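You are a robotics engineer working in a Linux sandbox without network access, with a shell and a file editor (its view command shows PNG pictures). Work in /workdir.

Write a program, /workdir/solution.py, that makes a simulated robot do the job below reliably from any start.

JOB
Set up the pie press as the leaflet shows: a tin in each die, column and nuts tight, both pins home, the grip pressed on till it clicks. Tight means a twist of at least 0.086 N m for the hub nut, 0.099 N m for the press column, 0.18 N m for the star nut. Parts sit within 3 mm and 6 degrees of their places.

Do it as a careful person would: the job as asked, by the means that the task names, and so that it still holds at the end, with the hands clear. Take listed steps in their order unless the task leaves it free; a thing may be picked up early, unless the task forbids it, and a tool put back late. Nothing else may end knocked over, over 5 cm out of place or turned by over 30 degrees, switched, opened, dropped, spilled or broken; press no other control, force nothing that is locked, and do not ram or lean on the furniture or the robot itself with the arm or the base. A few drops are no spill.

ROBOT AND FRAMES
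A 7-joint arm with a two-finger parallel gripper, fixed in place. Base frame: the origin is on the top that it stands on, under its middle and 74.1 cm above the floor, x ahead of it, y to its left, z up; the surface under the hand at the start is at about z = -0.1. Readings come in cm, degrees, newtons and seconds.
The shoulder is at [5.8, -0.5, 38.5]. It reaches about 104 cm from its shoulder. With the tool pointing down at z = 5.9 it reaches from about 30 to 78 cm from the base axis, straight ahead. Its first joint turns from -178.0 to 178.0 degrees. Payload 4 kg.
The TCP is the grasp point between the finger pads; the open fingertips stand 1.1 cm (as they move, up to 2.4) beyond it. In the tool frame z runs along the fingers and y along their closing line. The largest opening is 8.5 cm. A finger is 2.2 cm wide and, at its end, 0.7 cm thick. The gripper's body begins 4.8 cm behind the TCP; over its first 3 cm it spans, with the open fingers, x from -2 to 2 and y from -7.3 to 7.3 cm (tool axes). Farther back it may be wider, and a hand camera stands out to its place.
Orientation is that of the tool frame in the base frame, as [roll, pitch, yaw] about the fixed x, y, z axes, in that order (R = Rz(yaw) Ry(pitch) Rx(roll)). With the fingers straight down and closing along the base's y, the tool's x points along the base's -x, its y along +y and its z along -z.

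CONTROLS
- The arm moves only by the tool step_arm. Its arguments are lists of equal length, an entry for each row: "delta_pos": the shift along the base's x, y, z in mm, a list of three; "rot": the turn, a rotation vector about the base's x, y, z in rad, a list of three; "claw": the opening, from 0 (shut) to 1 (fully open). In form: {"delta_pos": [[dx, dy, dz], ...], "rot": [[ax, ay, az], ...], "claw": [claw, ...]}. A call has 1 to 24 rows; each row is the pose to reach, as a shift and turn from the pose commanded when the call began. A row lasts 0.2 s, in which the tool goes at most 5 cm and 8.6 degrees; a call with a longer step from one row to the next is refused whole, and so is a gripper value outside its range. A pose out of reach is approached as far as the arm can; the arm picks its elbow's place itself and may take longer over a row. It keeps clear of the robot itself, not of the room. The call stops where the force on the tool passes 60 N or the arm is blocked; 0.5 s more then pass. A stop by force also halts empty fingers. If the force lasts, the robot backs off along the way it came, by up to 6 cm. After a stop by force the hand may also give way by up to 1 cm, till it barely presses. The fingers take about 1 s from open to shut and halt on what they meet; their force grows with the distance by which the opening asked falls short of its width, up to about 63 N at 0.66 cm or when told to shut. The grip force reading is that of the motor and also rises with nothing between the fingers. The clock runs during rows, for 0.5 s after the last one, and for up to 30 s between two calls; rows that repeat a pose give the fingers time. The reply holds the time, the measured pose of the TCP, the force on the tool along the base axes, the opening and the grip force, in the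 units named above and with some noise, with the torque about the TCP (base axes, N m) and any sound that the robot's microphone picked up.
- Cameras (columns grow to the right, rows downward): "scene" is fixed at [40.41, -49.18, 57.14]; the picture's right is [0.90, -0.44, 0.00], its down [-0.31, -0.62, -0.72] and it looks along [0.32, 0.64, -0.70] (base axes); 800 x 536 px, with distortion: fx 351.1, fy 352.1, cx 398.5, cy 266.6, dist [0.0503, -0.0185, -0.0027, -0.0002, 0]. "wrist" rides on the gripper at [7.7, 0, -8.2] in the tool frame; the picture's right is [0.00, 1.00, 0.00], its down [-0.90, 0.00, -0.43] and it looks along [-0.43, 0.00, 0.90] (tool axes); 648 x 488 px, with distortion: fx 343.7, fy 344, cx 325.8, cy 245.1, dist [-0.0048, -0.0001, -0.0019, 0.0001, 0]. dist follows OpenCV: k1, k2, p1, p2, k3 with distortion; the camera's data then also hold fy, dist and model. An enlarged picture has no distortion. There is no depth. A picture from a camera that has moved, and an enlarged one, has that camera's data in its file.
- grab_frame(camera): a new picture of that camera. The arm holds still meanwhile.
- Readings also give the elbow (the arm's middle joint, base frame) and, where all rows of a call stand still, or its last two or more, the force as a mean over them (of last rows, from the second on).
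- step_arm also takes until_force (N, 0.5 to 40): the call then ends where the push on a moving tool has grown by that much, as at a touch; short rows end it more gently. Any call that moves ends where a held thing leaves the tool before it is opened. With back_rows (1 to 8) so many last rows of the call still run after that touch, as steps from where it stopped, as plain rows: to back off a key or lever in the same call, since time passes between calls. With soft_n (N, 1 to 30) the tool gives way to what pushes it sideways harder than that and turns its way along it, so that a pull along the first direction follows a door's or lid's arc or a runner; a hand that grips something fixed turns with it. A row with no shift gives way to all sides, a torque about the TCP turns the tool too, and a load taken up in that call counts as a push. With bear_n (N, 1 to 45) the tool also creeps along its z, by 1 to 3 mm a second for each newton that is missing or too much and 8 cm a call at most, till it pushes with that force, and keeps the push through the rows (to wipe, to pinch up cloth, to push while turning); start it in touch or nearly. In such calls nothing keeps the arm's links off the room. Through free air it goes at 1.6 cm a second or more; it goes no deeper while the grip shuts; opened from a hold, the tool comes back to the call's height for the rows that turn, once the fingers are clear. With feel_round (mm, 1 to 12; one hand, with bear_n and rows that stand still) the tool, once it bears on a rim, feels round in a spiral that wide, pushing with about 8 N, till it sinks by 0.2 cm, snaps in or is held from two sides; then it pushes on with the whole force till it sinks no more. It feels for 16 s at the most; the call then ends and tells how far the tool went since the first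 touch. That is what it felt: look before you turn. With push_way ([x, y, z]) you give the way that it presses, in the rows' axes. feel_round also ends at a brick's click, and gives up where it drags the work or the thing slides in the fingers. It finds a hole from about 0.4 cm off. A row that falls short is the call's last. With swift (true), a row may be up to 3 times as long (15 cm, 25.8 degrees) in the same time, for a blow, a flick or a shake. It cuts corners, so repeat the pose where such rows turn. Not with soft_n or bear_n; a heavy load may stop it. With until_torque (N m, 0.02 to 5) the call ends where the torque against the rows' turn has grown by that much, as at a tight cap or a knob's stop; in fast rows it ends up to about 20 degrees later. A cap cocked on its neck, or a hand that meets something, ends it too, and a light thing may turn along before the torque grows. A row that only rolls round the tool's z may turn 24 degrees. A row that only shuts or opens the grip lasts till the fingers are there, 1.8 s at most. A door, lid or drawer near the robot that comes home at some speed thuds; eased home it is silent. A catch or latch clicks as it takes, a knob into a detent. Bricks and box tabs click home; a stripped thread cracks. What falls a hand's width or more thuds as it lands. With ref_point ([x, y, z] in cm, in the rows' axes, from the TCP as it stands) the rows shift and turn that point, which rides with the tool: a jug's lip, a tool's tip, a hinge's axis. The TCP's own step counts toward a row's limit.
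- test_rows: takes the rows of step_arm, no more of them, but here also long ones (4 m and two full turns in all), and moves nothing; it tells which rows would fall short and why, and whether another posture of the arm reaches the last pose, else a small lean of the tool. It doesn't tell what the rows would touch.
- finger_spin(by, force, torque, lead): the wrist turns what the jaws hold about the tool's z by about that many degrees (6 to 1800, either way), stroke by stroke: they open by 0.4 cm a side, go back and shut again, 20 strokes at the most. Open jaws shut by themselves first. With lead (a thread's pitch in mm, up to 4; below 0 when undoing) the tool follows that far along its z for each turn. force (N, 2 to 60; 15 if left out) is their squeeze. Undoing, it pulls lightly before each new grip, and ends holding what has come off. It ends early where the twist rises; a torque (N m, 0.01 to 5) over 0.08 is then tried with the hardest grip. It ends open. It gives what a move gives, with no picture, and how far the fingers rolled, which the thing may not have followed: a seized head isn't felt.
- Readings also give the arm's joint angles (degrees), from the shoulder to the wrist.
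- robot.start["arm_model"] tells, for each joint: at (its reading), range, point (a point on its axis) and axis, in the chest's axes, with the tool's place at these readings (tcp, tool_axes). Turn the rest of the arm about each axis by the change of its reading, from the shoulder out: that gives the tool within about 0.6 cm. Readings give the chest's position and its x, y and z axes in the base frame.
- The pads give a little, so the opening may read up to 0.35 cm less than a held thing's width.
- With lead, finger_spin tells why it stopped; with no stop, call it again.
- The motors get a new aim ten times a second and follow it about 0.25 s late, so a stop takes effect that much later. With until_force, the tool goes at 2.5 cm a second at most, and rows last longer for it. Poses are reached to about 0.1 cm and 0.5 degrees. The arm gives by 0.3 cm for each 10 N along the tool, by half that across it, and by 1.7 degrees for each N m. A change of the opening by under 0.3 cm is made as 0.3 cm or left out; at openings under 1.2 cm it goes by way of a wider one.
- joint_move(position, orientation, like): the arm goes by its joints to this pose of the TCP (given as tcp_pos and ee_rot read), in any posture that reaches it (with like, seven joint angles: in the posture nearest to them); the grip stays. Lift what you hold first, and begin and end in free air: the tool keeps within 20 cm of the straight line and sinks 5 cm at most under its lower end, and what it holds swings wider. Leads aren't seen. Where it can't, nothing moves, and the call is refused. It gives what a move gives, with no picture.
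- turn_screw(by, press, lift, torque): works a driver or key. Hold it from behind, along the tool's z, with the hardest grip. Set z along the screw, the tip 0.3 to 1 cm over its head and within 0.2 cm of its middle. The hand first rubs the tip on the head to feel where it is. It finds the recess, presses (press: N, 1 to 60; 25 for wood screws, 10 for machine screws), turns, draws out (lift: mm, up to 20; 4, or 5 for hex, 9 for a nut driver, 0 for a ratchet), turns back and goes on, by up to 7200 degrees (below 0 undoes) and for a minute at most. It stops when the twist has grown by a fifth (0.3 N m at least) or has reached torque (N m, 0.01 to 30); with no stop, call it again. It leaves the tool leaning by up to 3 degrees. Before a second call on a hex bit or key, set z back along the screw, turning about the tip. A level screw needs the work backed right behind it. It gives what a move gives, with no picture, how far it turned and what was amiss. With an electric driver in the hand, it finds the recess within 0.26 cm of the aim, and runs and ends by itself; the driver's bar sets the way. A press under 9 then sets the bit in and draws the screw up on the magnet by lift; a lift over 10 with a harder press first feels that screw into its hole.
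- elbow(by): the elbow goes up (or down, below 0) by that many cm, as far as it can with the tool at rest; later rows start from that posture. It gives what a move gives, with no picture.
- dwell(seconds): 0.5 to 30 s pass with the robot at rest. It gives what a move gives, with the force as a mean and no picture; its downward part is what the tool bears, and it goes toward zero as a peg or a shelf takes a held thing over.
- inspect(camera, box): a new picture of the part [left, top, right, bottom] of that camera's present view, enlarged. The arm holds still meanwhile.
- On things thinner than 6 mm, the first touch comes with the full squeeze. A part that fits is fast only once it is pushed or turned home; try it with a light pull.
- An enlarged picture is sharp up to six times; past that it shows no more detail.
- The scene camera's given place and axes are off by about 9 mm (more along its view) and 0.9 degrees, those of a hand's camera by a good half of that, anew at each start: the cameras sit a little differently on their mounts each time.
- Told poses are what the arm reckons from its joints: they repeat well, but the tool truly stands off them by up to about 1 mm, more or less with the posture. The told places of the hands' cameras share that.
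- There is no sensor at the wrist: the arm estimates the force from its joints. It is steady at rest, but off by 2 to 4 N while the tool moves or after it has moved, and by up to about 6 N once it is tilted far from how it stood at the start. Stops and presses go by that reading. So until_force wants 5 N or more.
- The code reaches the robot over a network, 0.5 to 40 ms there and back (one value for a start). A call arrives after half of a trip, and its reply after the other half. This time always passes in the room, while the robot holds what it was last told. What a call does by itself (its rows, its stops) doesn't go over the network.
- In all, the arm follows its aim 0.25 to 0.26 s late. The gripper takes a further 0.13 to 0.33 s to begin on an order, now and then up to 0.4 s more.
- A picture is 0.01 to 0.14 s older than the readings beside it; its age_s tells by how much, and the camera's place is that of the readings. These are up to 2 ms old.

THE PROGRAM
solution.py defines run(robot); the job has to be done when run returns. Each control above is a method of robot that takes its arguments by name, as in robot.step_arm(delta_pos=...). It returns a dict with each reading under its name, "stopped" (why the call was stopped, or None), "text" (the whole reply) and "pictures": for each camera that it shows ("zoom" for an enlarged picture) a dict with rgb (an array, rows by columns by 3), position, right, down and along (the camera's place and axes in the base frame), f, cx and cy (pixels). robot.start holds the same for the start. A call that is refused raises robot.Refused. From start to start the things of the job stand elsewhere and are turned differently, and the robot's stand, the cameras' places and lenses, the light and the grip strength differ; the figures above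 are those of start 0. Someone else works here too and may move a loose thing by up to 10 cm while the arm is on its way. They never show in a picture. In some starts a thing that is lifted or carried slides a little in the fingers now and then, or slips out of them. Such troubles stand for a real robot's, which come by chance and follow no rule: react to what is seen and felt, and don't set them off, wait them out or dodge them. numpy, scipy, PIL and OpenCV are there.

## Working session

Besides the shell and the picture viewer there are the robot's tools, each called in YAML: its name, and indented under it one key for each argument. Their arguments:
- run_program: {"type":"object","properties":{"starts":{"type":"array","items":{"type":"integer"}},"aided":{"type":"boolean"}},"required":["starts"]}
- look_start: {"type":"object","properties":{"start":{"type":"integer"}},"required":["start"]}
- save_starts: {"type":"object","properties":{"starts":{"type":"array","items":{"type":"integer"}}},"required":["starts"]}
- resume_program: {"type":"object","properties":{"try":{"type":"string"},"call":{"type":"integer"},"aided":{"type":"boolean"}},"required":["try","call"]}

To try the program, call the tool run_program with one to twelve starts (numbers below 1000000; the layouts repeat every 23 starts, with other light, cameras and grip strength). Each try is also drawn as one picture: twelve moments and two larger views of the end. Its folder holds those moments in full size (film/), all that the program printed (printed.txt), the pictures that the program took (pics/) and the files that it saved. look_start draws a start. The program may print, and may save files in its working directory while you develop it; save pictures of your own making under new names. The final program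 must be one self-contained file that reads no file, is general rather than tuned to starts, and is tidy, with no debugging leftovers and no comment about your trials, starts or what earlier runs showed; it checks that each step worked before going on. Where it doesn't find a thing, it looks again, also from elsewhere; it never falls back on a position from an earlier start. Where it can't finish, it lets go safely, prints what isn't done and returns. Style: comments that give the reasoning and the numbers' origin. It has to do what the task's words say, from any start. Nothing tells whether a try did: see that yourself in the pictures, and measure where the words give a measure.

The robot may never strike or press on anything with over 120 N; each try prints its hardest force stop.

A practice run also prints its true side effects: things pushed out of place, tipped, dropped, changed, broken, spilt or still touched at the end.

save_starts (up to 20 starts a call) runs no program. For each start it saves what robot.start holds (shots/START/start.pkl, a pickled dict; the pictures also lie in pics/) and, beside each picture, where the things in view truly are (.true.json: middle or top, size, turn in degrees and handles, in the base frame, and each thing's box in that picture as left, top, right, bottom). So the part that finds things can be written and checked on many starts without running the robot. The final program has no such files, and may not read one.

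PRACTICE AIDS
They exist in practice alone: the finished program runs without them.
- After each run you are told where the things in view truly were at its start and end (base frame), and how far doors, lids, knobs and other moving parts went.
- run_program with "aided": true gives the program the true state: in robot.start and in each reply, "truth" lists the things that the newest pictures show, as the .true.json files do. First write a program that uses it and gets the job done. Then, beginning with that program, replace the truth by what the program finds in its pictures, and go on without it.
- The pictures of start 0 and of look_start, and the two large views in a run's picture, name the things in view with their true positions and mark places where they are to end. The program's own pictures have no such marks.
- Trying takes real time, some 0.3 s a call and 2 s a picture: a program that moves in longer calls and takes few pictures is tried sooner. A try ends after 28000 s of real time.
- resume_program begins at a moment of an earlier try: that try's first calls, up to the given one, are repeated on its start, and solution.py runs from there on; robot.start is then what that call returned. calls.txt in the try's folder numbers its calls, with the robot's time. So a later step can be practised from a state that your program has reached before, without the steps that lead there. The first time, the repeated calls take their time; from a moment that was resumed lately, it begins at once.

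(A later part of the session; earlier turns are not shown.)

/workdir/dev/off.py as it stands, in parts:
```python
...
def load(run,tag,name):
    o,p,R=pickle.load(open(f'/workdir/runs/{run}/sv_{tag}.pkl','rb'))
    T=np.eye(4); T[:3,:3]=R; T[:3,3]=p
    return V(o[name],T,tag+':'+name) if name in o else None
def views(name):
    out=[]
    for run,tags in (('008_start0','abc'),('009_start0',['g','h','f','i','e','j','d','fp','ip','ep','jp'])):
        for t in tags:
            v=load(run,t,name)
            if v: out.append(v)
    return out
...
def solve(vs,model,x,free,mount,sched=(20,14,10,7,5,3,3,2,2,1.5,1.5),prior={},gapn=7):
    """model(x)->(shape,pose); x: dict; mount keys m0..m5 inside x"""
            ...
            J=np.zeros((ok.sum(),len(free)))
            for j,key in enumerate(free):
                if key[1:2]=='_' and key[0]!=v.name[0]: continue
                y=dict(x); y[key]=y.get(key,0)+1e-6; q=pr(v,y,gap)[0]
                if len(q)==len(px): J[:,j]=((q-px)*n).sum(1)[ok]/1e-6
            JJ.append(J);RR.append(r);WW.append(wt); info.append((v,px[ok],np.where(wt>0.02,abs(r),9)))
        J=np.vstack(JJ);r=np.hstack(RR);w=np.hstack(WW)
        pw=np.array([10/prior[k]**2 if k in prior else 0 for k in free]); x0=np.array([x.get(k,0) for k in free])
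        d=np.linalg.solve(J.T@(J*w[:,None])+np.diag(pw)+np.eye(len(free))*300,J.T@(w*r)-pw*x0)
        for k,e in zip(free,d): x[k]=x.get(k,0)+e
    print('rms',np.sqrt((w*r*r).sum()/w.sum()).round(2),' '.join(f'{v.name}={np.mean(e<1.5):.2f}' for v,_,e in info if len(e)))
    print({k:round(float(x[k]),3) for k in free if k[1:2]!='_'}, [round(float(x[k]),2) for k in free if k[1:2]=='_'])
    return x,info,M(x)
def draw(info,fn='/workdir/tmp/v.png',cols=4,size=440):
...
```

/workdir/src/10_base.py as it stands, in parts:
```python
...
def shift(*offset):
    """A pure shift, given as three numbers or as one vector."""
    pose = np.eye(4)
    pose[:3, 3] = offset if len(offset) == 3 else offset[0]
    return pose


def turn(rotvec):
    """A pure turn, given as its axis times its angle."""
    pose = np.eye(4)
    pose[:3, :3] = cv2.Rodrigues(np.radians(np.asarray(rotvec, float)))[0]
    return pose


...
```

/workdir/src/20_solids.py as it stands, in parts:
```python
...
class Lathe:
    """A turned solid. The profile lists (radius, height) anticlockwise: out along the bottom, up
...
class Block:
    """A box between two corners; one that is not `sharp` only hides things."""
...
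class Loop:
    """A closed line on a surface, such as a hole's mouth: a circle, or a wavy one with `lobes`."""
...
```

View /workdir/tmp/v.png

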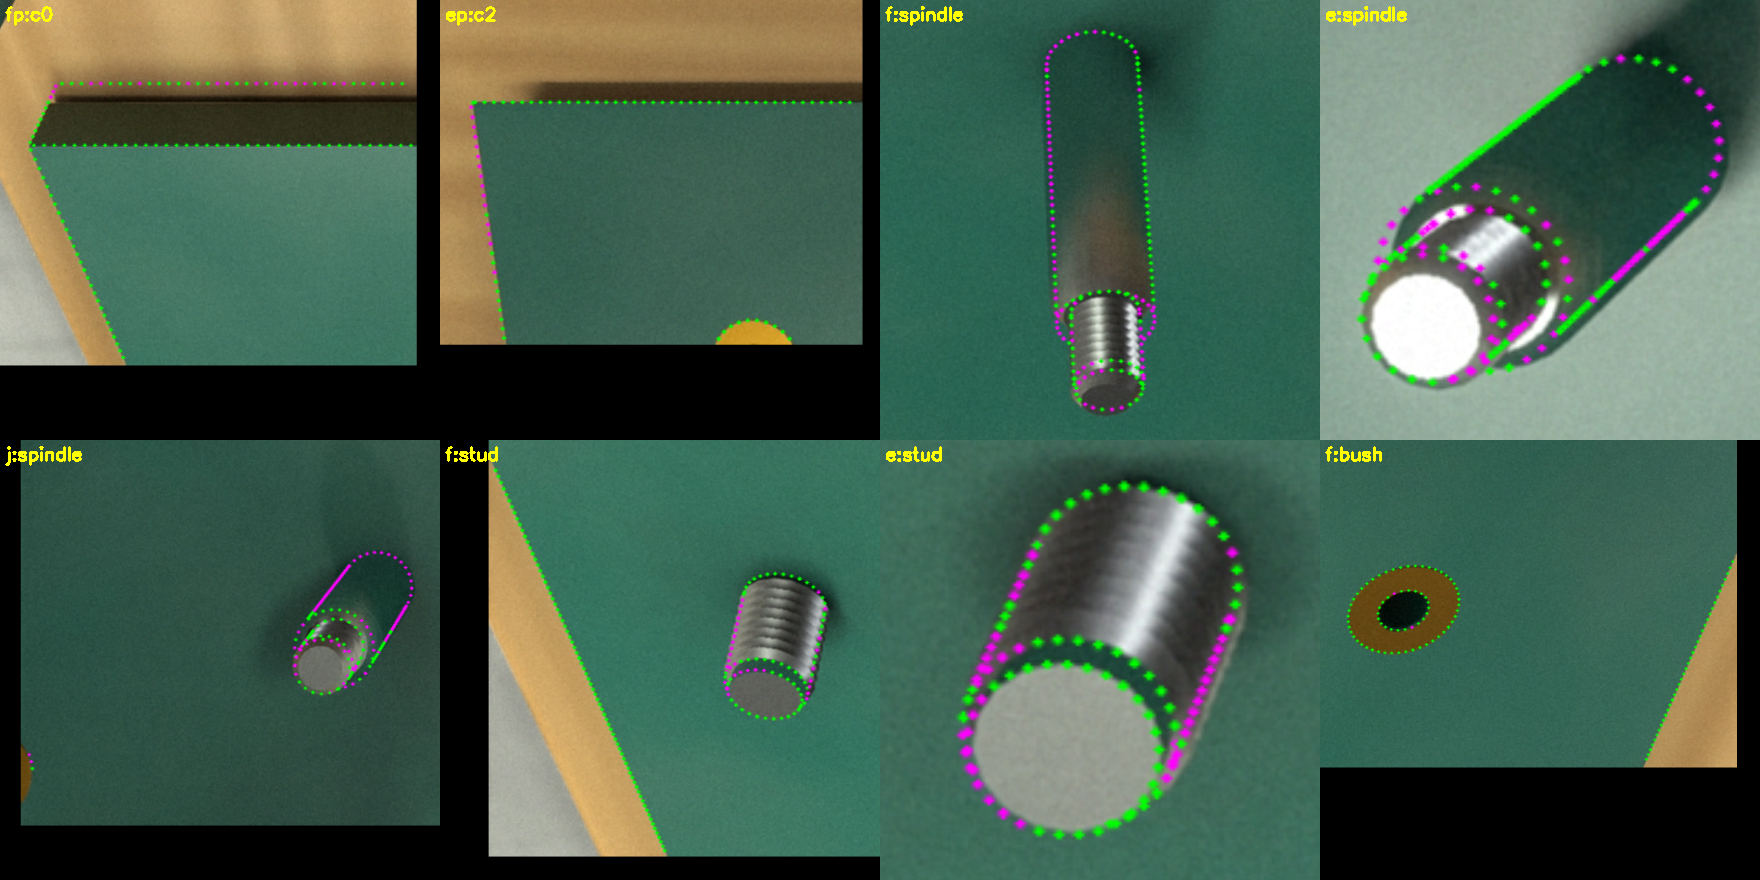

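```bash
cd /workdir; cat > dev/o1.py <<'E'
exec(open('/workdir/dev/off.py').read())
vs=sum([views(n) for n in ['c0','c1','c2','c3','spindle','stud','bush']],[])
vs=[v for v in vs if v.name[0] in 'fiej']
H=1.5
def model(x):
    g=lambda k:x[k]
    P=shift(g('x'),g('y'),g('z'))@turn(Z*g('yaw'))@turn([g('tx'),g('ty'),0])
    sh=[Block((-g('hw'),g('v0'),H-g('th')),(g('hw'),g('v1'),H)),
        Loop(g('rb'),shift(g('b'),-g('b2'),H)),Loop(g('rh'),shift(g('b'),-g('b2'),H))]
    if x['posts']: sh+=[Lathe([(0,H),(.6,H),(.6,g('zs')-.15),(.45,g('zs')),(.39,g('zs')),(.39,g('zt')-.1),(g('rt'),g('zt')),(0,g('zt'))]),
        Lathe([(0,H),(.49,H),(.49,g('zc')-.11),(g('rct'),g('zc')),(0,g('zc'))],shift(0,g('vc'),0))]
    return sh,P
x=dict(x=62.95,y=-10.52,z=1.4,yaw=130.19,tx=0,ty=0,hw=9.5,v0=-9.5,v1=14.5,th=1.5,rb=.8,rh=.365,b=4.95,b2=4.95,zs=5.45,zt=6.6,rt=.3,zc=2.9,rct=.39,vc=11.9,posts=0,m0=.14,m1=-.08,m2=-.2,m3=.22,m4=.1,m5=.1)
m=[f'm{i}' for i in range(6)]
c=[v for v in vs if ':c' in v.name or 'bush' in v.name]
pv=[f'{t}_{i}' for t in 'fiej' for i in range(3)]
x,info,M=solve(c,model,x,['x','y','z','yaw']+m,np.eye(4),sched=(30,20,20,14,14,10,10,7,7,5,5,3,3))
x,info,M=solve(c,model,x,['x','y','z','yaw','th','rb','rh']+m+pv,np.eye(4),sched=(7,5,5,3,3,2,2,2),prior={k:.04 for k in pv})
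x['posts']=1
x,info,M=solve(vs,model,x,['zs','zt','zc','vc'],np.eye(4))
x,info,M=solve(vs,model,x,['x','y','z','yaw','v0','v1','th','zs','zt','rt','zc','rct','vc','rb','rh','b','b2']+m+pv,np.eye(4),sched=(3,3,2,2,1.5,1.5,1.5),prior={k:.04 for k in pv})
pickle.dump((x,M),open('/workdir/tmp/cal0.pkl','wb'))
x,info,M=solve(vs,model,x,['x','y','z','yaw','tx','ty','hw','v0','v1','th','zs','zt','rt','zc','rct','vc','rb','rh','b','b2']+m+pv,np.eye(4),sched=(3,3,2,2,1.5,1.5,1.5),prior={k:.04 for k in pv})
E
time python3 dev/o1.py
```

```text
rms 0.86 fp:c0=0.91 ip:c0=0.96 fp:c1=1.00 ip:c1=0.98 ep:c1=1.00 jp:c1=0.99 fp:c2=0.85 ip:c2=1.00 ep:c2=0.70 fp:c3=0.97 ip:c3=1.00 ep:c3=1.00 jp:c3=0.99 f:bush=0.75 i:bush=0.95 e:bush=0.93
{'x': 62.846, 'y': -10.566, 'z': 1.656, 'yaw': 130.594, 'm0': -0.061, 'm1': -0.112, 'm2': -0.479, 'm3': 0.192, 'm4': 0.405, 'm5': -0.149} []
rms 0.52 fp:c0=0.99 ip:c0=0.90 fp:c1=1.00 ip:c1=1.00 ep:c1=1.00 jp:c1=1.00 fp:c2=1.00 ip:c2=1.00 ep:c2=0.96 fp:c3=1.00 ip:c3=1.00 ep:c3=1.00 jp:c3=1.00 f:bush=0.95 i:bush=0.96 e:bush=1.00
{'x': 62.905, 'y': -10.552, 'z': 1.668, 'yaw': 130.175, 'th': 1.518, 'rb': 0.799, 'rh': 0.365, 'm0': 0.154, 'm1': -0.128, 'm2': -0.473, 'm3': 0.157, 'm4': 0.073, 'm5': 0.175} [-0.03, -0.01, 0.02, 0.02, 0.02, 0.01, 0.0, -0.0, -0.02, 0.01, -0.0, -0.02]
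rms 0.71 fp:c0=0.99 ip:c0=0.90 fp:c1=0.96 ip:c1=1.00 ep:c1=1.00 jp:c1=1.00 fp:c2=1.00 ip:c2=1.00 ep:c2=0.96 fp:c3=1.00 ip:c3=1.00 ep:c3=1.00 jp:c3=1.00 f:spindle=0.79 i:spindle=0.30 e:spindle=0.91 j:spindle=0.32 f:stud=0.87 i:stud=0.64 e:stud=0.71 j:stud=1.00 f:bush=0.95 i:bush=0.96 e:bush=1.00
{'zs': 5.411, 'zt': 6.56, 'zc': 2.926, 'vc': 11.818} []
rms 0.63 fp:c0=1.00 ip:c0=0.88 fp:c1=0.96 ip:c1=1.00 ep:c1=1.00 jp:c1=1.00 fp:c2=0.98 ip:c2=1.00 ep:c2=1.00 jp:c2=1.00 fp:c3=1.00 ip:c3=0.99 ep:c3=1.00 jp:c3=1.00 f:spindle=0.76 i:spindle=0.54 e:spindle=0.88 j:spindle=0.79 f:stud=0.89 i:stud=0.85 e:stud=0.78 j:stud=1.00 f:bush=0.96 i:bush=0.99 e:bush=0.99
{'x': 62.924, 'y': -10.56, 'z': 1.658, 'yaw': 130.101, 'v0': -9.5, 'v1': 14.505, 'th': 1.528, 'zs': 5.374, 'zt': 6.542, 'rt': 0.304, 'zc': 2.922, 'rct': 0.403, 'vc': 11.815, 'rb': 0.798, 'rh': 0.365, 'b': 4.95, 'b2': 4.965, 'm0': 0.277, 'm1': -0.147, 'm2': -0.451, 'm3': 0.135, 'm4': -0.104, 'm5': 0.207} [-0.04, -0.01, 0.03, 0.03, 0.02, 0.02, 0.0, 0.01, -0.03, 0.01, -0.01, -0.01]
rms 0.62 fp:c0=1.00 ip:c0=0.88 fp:c1=0.96 ip:c1=1.00 ep:c1=1.00 jp:c1=1.00 fp:c2=0.98 ip:c2=1.00 ep:c2=1.00 jp:c2=1.00 fp:c3=1.00 ip:c3=0.99 ep:c3=1.00 jp:c3=1.00 f:spindle=0.77 i:spindle=0.77 e:spindle=0.89 j:spindle=0.84 f:stud=0.88 i:stud=0.85 e:stud=0.72 j:stud=1.00 f:bush=0.95 i:bush=0.98 e:bush=1.00
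{'x': 62.929, 'y': -10.574, 'z': 1.663, 'yaw': 130.066, 'tx': -0.006, 'ty': -0.163, 'hw': 9.473, 'v0': -9.477, 'v1': 14.457, 'th': 1.522, 'zs': 5.366, 'zt': 6.556, 'rt': 0.301, 'zc': 2.914, 'rct': 0.402, 'vc': 11.774, 'rb': 0.796, 'rh': 0.363, 'b': 4.934, 'b2': 4.953, 'm0': 0.281, 'm1': -0.066, 'm2': -0.34, 'm3': 0.274, 'm4': -0.113, 'm5': 0.245} [-0.03, -0.02, 0.01, 0.03, 0.02, 0.01, 0.0, 0.01, -0.01, 0.0, -0.01, -0.01]
real	0m14.755s
user	0m16.071s
sys	0m0.256s
```

```bash
cd /workdir; sed -i 's/np.eye(len(free))\*300/np.eye(len(free))*30/' dev/off.py; cat >> dev/o1.py <<'E'
x.update(tx=0,ty=0,hw=9.5,v0=-9.5,v1=14.5,b=4.95,b2=4.95,vc=11.8,th=1.5)
x,M=pickle.load(open('/workdir/tmp/cal0.pkl','rb'))
for z in (1.6,1.52,1.45,1.38):
    x['z']=z
    x,info,M=solve(vs,model,x,['x','y','yaw','zs','zt','zc','vc']+m+pv,np.eye(4),sched=(5,3,2,1.5),prior={k:.04 for k in pv})
pickle.dump((x,M),open('/workdir/tmp/cal0.pkl','wb'))
E
python3 dev/o1.py | tail -1
cat > dev/o2.py <<'E'
exec(open('/workdir/dev/off.py').read())
cx,M=pickle.load(open('/workdir/tmp/cal0.pkl','rb'))
B=shift(63.357,-10.193,1.38)@turn(Z*130.19)@shift(0,.5,0)
class G:
    def __init__(s,x): s.__dict__.update(x)
LY=turn(X*90)   # local z along -v
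defs={
'washer':((-17,4,.8,0),dict(R=2,h=.3,c=.05,r=.62,rc=.68),lambda g:[Lathe([(g.r,0),(g.R,0),(g.R,g.h-g.c),(g.R-g.c,g.h),(g.rc,g.h),(g.r,g.h-(g.rc-g.r))])]),
'turntable':((-32.5,5.5,.8,0),dict(R=8.5,h=.8,rh=1.5,H=3.5,c=.1,r=.68,d=5.5,rd=2.35,b=4.95,rb=.35),lambda g:[Lathe([(g.r,0),(g.R,0),(g.R,g.h),(g.rh,g.h),(g.rh,g.H-g.c),(g.rh-g.c,g.H),(g.r,g.H)])]+[Loop(g.rd,turn(Z*90*k)@shift(g.d,0,g.h)) for k in range(4)]+[Loop(g.rb,turn(Z*90*k)@shift(g.b,g.b,g.h)) for k in range(4)]),
'die':((-16,-4.5,0,0),dict(R=2.9,h=2.7,r0=2.3,h0=.75,ri=2.4,rb=1.7,hb=.7,c=.06),lambda g:[Lathe([(0,0),(g.r0-.12,0),(g.r0,.12),(g.r0,g.h0),(g.R,g.h0),(g.R,g.h-g.c),(g.R-g.c,g.h),(g.ri,g.h),(g.rb,g.hb),(0,g.hb)])]),
'tin':((21,-13,0,0),dict(R=2.55,h=2.2,r0=1.65,ri=2.25,rb=1.6),lambda g:[Lathe([(0,0),(g.r0,0),(g.ri+.05,g.h-.08),(g.R,g.h-.08),(g.R,g.h),(g.ri,g.h),(g.rb,.08),(0,.08)],soft=(2,3))]),
'sleeve':((23.5,11.5,0,0),dict(R=1.5,h=6.15,ri=1.13,rc=1.25),lambda g:[Lathe([(g.ri,0),(g.R,0),(g.R,g.h),(g.rc,g.h),(g.ri,g.h-(g.rc-g.ri))])]),
'punch':((39,4,0,0),dict(R=2.15,h=2,r0=1.55,r=.5,H=9.6,c=.1),lambda g:[Lathe([(0,0),(g.r0,0),(g.R,g.h),(g.r,g.h),(g.r,g.H-g.c),(g.r-g.c,g.H),(0,g.H)])]),
'column':((15.5,11.5,0,0),dict(R=1.5,h=.6,r=1.1,H=13.4,c=.15,T=14.9),lambda g:[Lathe([(0,0),(g.R,0),(g.R,g.h),(g.r,g.h),(g.r,g.H-g.c),(g.r-g.c,g.H),(.39,g.H),(.39,g.T-.1),(.3,g.T),(0,g.T)])]),
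'index':((13.5,-12.5,0,0),dict(R=.85,h=2.6,r=.8,H=4.4,c=.2),lambda g:[Lathe([(0,0),(g.R,0),(g.R,g.h),(g.r,g.h),(g.r,g.H-g.c),(g.r-g.c,g.H),(0,g.H)])]),
'hubnut':((-17,11.5,0,0),dict(R=1.48,h=.4,r0=1,H=1.6,ri=.41,Rt=1.4),lambda g:[Lathe([(g.ri,0),(g.r0,0),(g.r0,g.h),(g.R,g.h),(g.R,g.H-.08),(g.Rt,g.H),(g.ri,g.H)])]),
}
exec(open('/workdir/dev/defs2.py').read())
allinfo=[]
for n in sys.argv[1:]:
    (u,v,z,yaw),par,f=defs[n]; vs=views(n)
    def model(x): return f(G(x)),B@shift(x['u'],x['v'],x['z'])@turn(Z*x['yaw'])
    x=dict(par,u=u,v=v,z=z,yaw=yaw); pv=[f'{q.name[0]}_{i}' for q in vs for i in range(3)]; pr={k:.05 for k in pv}
    print('==',n)
    import io,contextlib
    with contextlib.redirect_stdout(io.StringIO()):
        x,info,_=solve(vs,model,x,['u','v']+pv,M,sched=(25,18,14,10,7,7),prior=pr)
    x,info,_=solve(vs,model,x,['u','v','z']+(['yaw'] if n in('turntable','head','lever','grip','pin','star') else [])+list(par)+pv,M,sched=(8,6,5,4,3,3,2,2),prior=pr)
    info.sort(key=lambda i:i[0].told[2,2],reverse=True)
    allinfo+=info[:2] if len(sys.argv)>5 else info[:5]+info[-1:]
draw(allinfo,cols=6,size=320)
E
touch dev/defs2.py; time python3 dev/o2.py washer turntable die tin sleeve punch column index hubnut
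```

```text
{'x': 62.987, 'y': -10.59, 'yaw': 130.061, 'zs': 5.337, 'zt': 6.482, 'zc': 2.919, 'vc': 11.821, 'm0': 0.335, 'm1': -0.248, 'm2': -0.2, 'm3': 0.123, 'm4': -0.156, 'm5': 0.242} [-0.1, 0.06, -0.03, 0.08, -0.05, 0.04, 0.03, -0.02, -0.04, 0.0, 0.02, -0.05]
== washer
rms 0.94 b:washer=0.61 c:washer=0.81 f:washer=0.75 i:washer=0.85 e:washer=0.88 j:washer=0.85
{'u': -16.945, 'v': 4.081, 'z': 0.762, 'R': 1.995, 'h': 0.2, 'c': -0.0, 'r': 0.636, 'rc': 0.693} [0.0, 0.0, 0.0, 0.11, 0.03, -0.12, -0.06, -0.12, 0.1, -0.02, -0.03, -0.04, 0.1, 0.04, 0.0, -0.08, 0.02, 0.04, -0.05, 0.07, 0.02]
== turntable
rms 0.47 f:turntable=0.98 e:turntable=0.97
{'u': -32.39, 'v': 5.562, 'z': 0.699, 'yaw': -0.044, 'R': 8.453, 'h': 1.039, 'rh': 1.456, 'H': 3.534, 'c': -0.002, 'r': 0.609, 'd': 5.375, 'rd': 2.318, 'b': 4.927, 'rb': 0.324} [0.0, 0.0, 0.0, 0.02, 0.01, -0.03, -0.02, -0.01, 0.03]
== die
rms 0.84 c:die=0.74 f:die=0.85 i:die=0.89 e:die=0.92 j:die=0.92
{'u': -16.036, 'v': -4.413, 'z': -0.182, 'R': 2.867, 'h': 2.654, 'r0': 2.289, 'h0': 0.81, 'ri': 2.367, 'rb': 1.831, 'hb': 1.148, 'c': 0.014} [0.0, 0.0, 0.0, -0.01, -0.09, 0.12, -0.05, 0.01, -0.1, 0.12, 0.02, -0.03, -0.03, 0.01, 0.05, -0.03, 0.05, -0.04]
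== tin
rms 0.66 a:tin=0.86 b:tin=0.85 c:tin=0.90 g:tin=0.88 h:tin=0.89 d:tin=0.80
{'u': 21.014, 'v': -12.86, 'z': 0.039, 'R': 2.691, 'h': 2.067, 'r0': 1.674, 'ri': 2.384, 'rb': 1.638} [-0.02, 0.02, -0.04, -0.07, 0.03, -0.06, -0.03, -0.04, 0.07, 0.06, -0.05, 0.03, 0.04, 0.01, 0.02, 0.02, 0.03, -0.02]
== sleeve
rms 0.81 a:sleeve=0.76 b:sleeve=0.90 c:sleeve=0.87 g:sleeve=0.89 h:sleeve=0.83 d:sleeve=0.85
{'u': 23.55, 'v': 11.529, 'z': 0.006, 'R': 1.575, 'h': 6.094, 'ri': 1.126, 'rc': 1.242} [-0.03, 0.0, -0.0, -0.04, 0.06, -0.06, -0.04, -0.04, -0.01, 0.04, -0.05, 0.0, 0.07, 0.01, 0.06, 0.0, 0.01, 0.01]
== punch
rms 0.69 a:punch=0.86 b:punch=0.88 c:punch=0.87 g:punch=0.87 h:punch=0.83 d:punch=0.86
{'u': 38.974, 'v': 4.026, 'z': 0.129, 'R': 2.149, 'h': 2.416, 'r0': 1.505, 'r': 0.592, 'H': 9.405, 'c': 0.11} [-0.03, -0.02, 0.01, -0.04, 0.06, -0.01, -0.03, -0.02, -0.0, 0.03, -0.03, -0.01, 0.06, 0.02, 0.05, 0.01, -0.02, -0.03]
== column
rms 0.82 a:column=0.80 b:column=0.82 c:column=0.92 h:column=0.88 d:column=0.86
{'u': 16.049, 'v': 11.542, 'z': 0.549, 'R': 1.648, 'h': 0.187, 'r': 1.084, 'H': 12.669, 'c': 0.197, 'T': 13.925} [-0.0, 0.0, -0.01, -0.02, 0.02, -0.04, -0.04, -0.02, -0.0, 0.05, -0.03, 0.05, 0.01, 0.02, 0.0]
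== index
rms 0.95 a:index=0.78 b:index=0.74 c:index=0.79 h:index=0.79 d:index=0.69
{'u': 13.529, 'v': -12.344, 'z': -0.078, 'R': 0.892, 'h': 2.575, 'r': 0.787, 'H': 4.376, 'c': 0.142} [-0.02, 0.0, -0.02, -0.05, 0.03, -0.04, -0.02, -0.07, -0.0, 0.03, -0.01, 0.03, 0.05, 0.05, 0.03]
== hubnut
rms 1.32 b:hubnut=0.67 f:hubnut=0.70 i:hubnut=0.54 e:hubnut=0.53 j:hubnut=0.56
{'u': -16.929, 'v': 11.553, 'z': 0.26, 'R': 1.464, 'h': 0.367, 'r0': 0.985, 'H': 1.512, 'ri': 0.429, 'Rt': 1.364} [0.0, 0.0, 0.0, 0.12, 0.03, -0.1, -0.02, -0.04, 0.03, 0.05, -0.03, 0.03, -0.08, -0.01, 0.03, -0.07, 0.05, 0.01]
real	0m5.074s
user	0m7.105s
sys	0m0.144s
```

View /workdir/tmp/v.png

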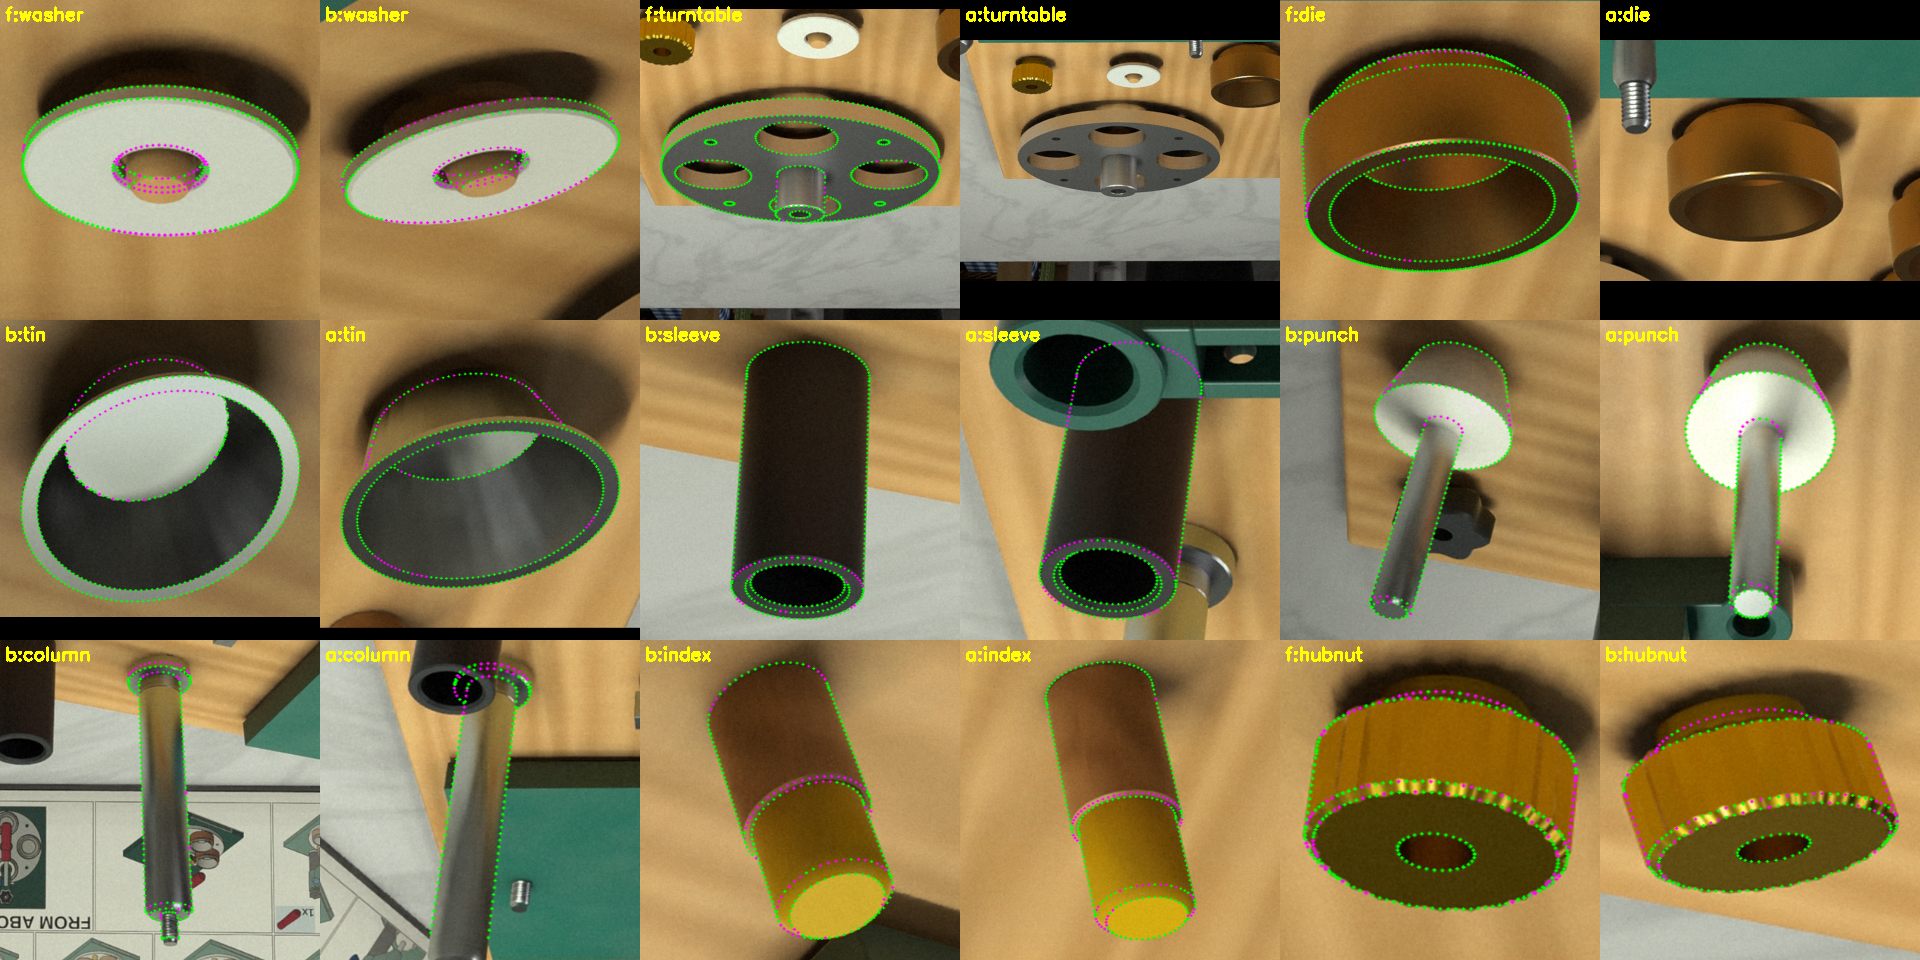

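```bash
cd /workdir; cat > dev/defs2.py <<'E'
LX=turn(Y*90)
defs['column']=((16,11.5,0,0),dict(R=1.6,h=.8,r=1.1,H=13.2,c=.2,T=14.5,cf=.1),lambda g:[Lathe([(0,0),(g.R,0),(g.R,g.h-g.cf),(g.R-g.cf,g.h),(g.r,g.h),(g.r,g.H-g.c),(g.r-g.c,g.H),(.39,g.H),(.39,g.T-.1),(.3,g.T),(0,g.T)])])
defs['hubnut'][1].update(h=.6,H=1.8,r0=1.0)
defs['washer'][1].update(c=.05,rc=.69,r=.63)
defs['turntable'][1].update(h=1,d=5.4,rd=2.33,r=.62,c=.01,rb=.33)
defs['die'][1].update(h0=.8,rb=1.8,hb=1.0,c=.03)
defs['tin'][1].update(R=2.7,h=2.1,ri=2.39,r0=1.68,rb=1.64)
defs['sleeve'][1].update(R=1.6)
defs['punch'][1].update(h=2.55,r0=1.5,r=.6)
defs['index'][1].update(R=.9,h=2.5,c=.15)
defs['head']=((31,10.95,0,0),dict(R=1.8,H=6.4,ri=1.13,rc=1.3,L=6.4,R2=1.3,h=2.6,ri2=.63,rc2=.8,w=1.1,H2=6.0,f=4.3,b=2.4,s=.55,zf=4.2,py=3.2,pz=5.0,pr=.32),
 lambda g:[Lathe([(g.ri,0),(g.R,0),(g.R,g.H),(g.rc,g.H),(g.ri,g.H-.15)]),Lathe([(g.ri2,0),(g.R2,0),(g.R2,g.h),(g.rc2,g.h),(g.ri2,g.h-.15)],shift(0,-g.L,0)),
  Block((-g.w,-1.42,0),(g.w,-g.L+.7,g.h)),Block((-g.w,-1.42,g.h),(g.w,-g.f,g.zf)),Block((-g.w,-1.42,g.zf),(g.w,-g.b,g.H2))]+
  [Block((k*g.s,-g.b,g.zf),(k*g.w,-g.f,g.H2)) for k in(-1,1)]+[Loop(g.pr,shift(k*g.w,-g.py,g.pz)@LX) for k in(-1,1)])
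defs['lever']=((15.5,5.2,1.5,0),dict(w=.5,h=.7,L=5.9,T=8.3,r=.4,c=.15,py=.7,pr=.34,pz=0),
 lambda g:[Block((-g.w,0,-g.h),(g.w,-g.L,g.h)),Lathe([(0,g.L),(g.r,g.L),(g.r,g.T-g.c),(g.r-g.c,g.T),(0,g.T)],LY)]+[Loop(g.pr,shift(k*g.w,-g.py,g.pz)@LX) for k in(-1,1)])
defs['grip']=((22.5,4.4,2.0,0),dict(r=1.0,a=2.55,R=1.2,b=7.9,r2=.85,L=8.7,ri=.42),
 lambda g:[Lathe([(g.ri,0),(g.r,0),(g.r,g.a),(g.R,g.b),(g.r2,g.L),(0,g.L)],LY)])
defs['pin']=((29.9,-5.7,1.6,-20),dict(R=.8,K=1.8,c=.2,r=.3,L=3.2,c2=.15,c3=.2),
 lambda g:[Lathe([(0,-g.L),(g.r-g.c2,-g.L),(g.r,-g.L+g.c3),(g.r,0),(g.R,0),(g.R,g.K-g.c),(g.R-g.c,g.K),(0,g.K)],LX)])
defs['star']=((39,11.5,0,30),dict(R=1.68,wv=.17,H=2.0,Rt=1.58,ri=.42,h=.7),
 lambda g:[Lathe([(g.ri,0),(1.4,0),(1.4,g.H),(g.ri,g.H)],soft=(0,1,2)),Loop(g.Rt,shift(0,0,g.H),6,g.wv),Loop(g.R,shift(0,0,g.H-.1),6,g.wv),Loop(g.R,shift(0,0,g.h),6,g.wv)])
E
time python3 dev/o2.py head lever grip pin
```

```text
== head
rms 0.83 a:head=0.82 b:head=0.85 c:head=0.83 g:head=0.89 h:head=0.85 d:head=0.87
{'u': 31.019, 'v': 11.019, 'z': -0.001, 'yaw': -0.14, 'R': 1.771, 'H': 6.327, 'ri': 1.123, 'rc': 1.269, 'L': 6.37, 'R2': 1.375, 'h': 2.314, 'ri2': 0.635, 'rc2': 0.834, 'w': 1.082, 'H2': 6.006, 'f': 4.272, 'b': 2.425, 's': 0.568, 'zf': 4.373, 'py': 3.196, 'pz': 5.152, 'pr': 0.314} [-0.04, -0.01, 0.02, -0.04, 0.06, -0.04, -0.04, -0.02, -0.01, 0.05, -0.04, 0.0, 0.07, 0.01, 0.04, 0.0, -0.0, -0.02]
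== lever
rms 0.66 a:lever=0.96 b:lever=0.93 c:lever=0.94 g:lever=0.93 h:lever=0.94 d:lever=0.92
{'u': 15.566, 'v': 5.267, 'z': 1.416, 'yaw': -0.09, 'w': 0.462, 'h': 0.703, 'L': 5.86, 'T': 8.258, 'r': 0.392, 'c': 0.11, 'py': 0.687, 'pr': 0.329, 'pz': -0.001} [-0.03, 0.01, -0.04, -0.05, 0.06, -0.07, 0.01, -0.04, 0.02, 0.03, -0.05, 0.02, 0.05, -0.01, 0.05, -0.01, 0.04, 0.02]
== grip
rms 0.77 a:grip=0.80 b:grip=0.87 c:grip=0.84 g:grip=0.80 h:grip=0.80 d:grip=0.85
{'u': 22.606, 'v': 4.238, 'z': 1.723, 'yaw': -0.033, 'r': 1.044, 'a': 2.571, 'R': 1.276, 'b': 8.09, 'r2': 0.882, 'L': 8.849, 'ri': 0.425} [-0.01, 0.01, -0.02, -0.05, 0.06, -0.04, -0.01, -0.04, -0.01, 0.04, -0.03, 0.02, 0.04, -0.03, 0.04, -0.01, 0.03, 0.01]
== pin
rms 1.65 a:pin=0.15 b:pin=0.30 c:pin=0.21 g:pin=0.15 h:pin=0.21 d:pin=0.27
{'u': 29.97, 'v': -5.724, 'z': 1.522, 'yaw': -18.501, 'R': 0.796, 'K': 1.766, 'c': 0.067, 'r': 0.273, 'L': 3.148, 'c2': 0.226, 'c3': 0.224} [-0.03, 0.07, -0.06, 0.01, -0.06, 0.03, -0.02, 0.01, -0.0, 0.01, -0.06, -0.01, 0.02, 0.01, 0.02, 0.0, 0.02, 0.02]
real	0m6.638s
user	0m9.446s
sys	0m0.124s
```

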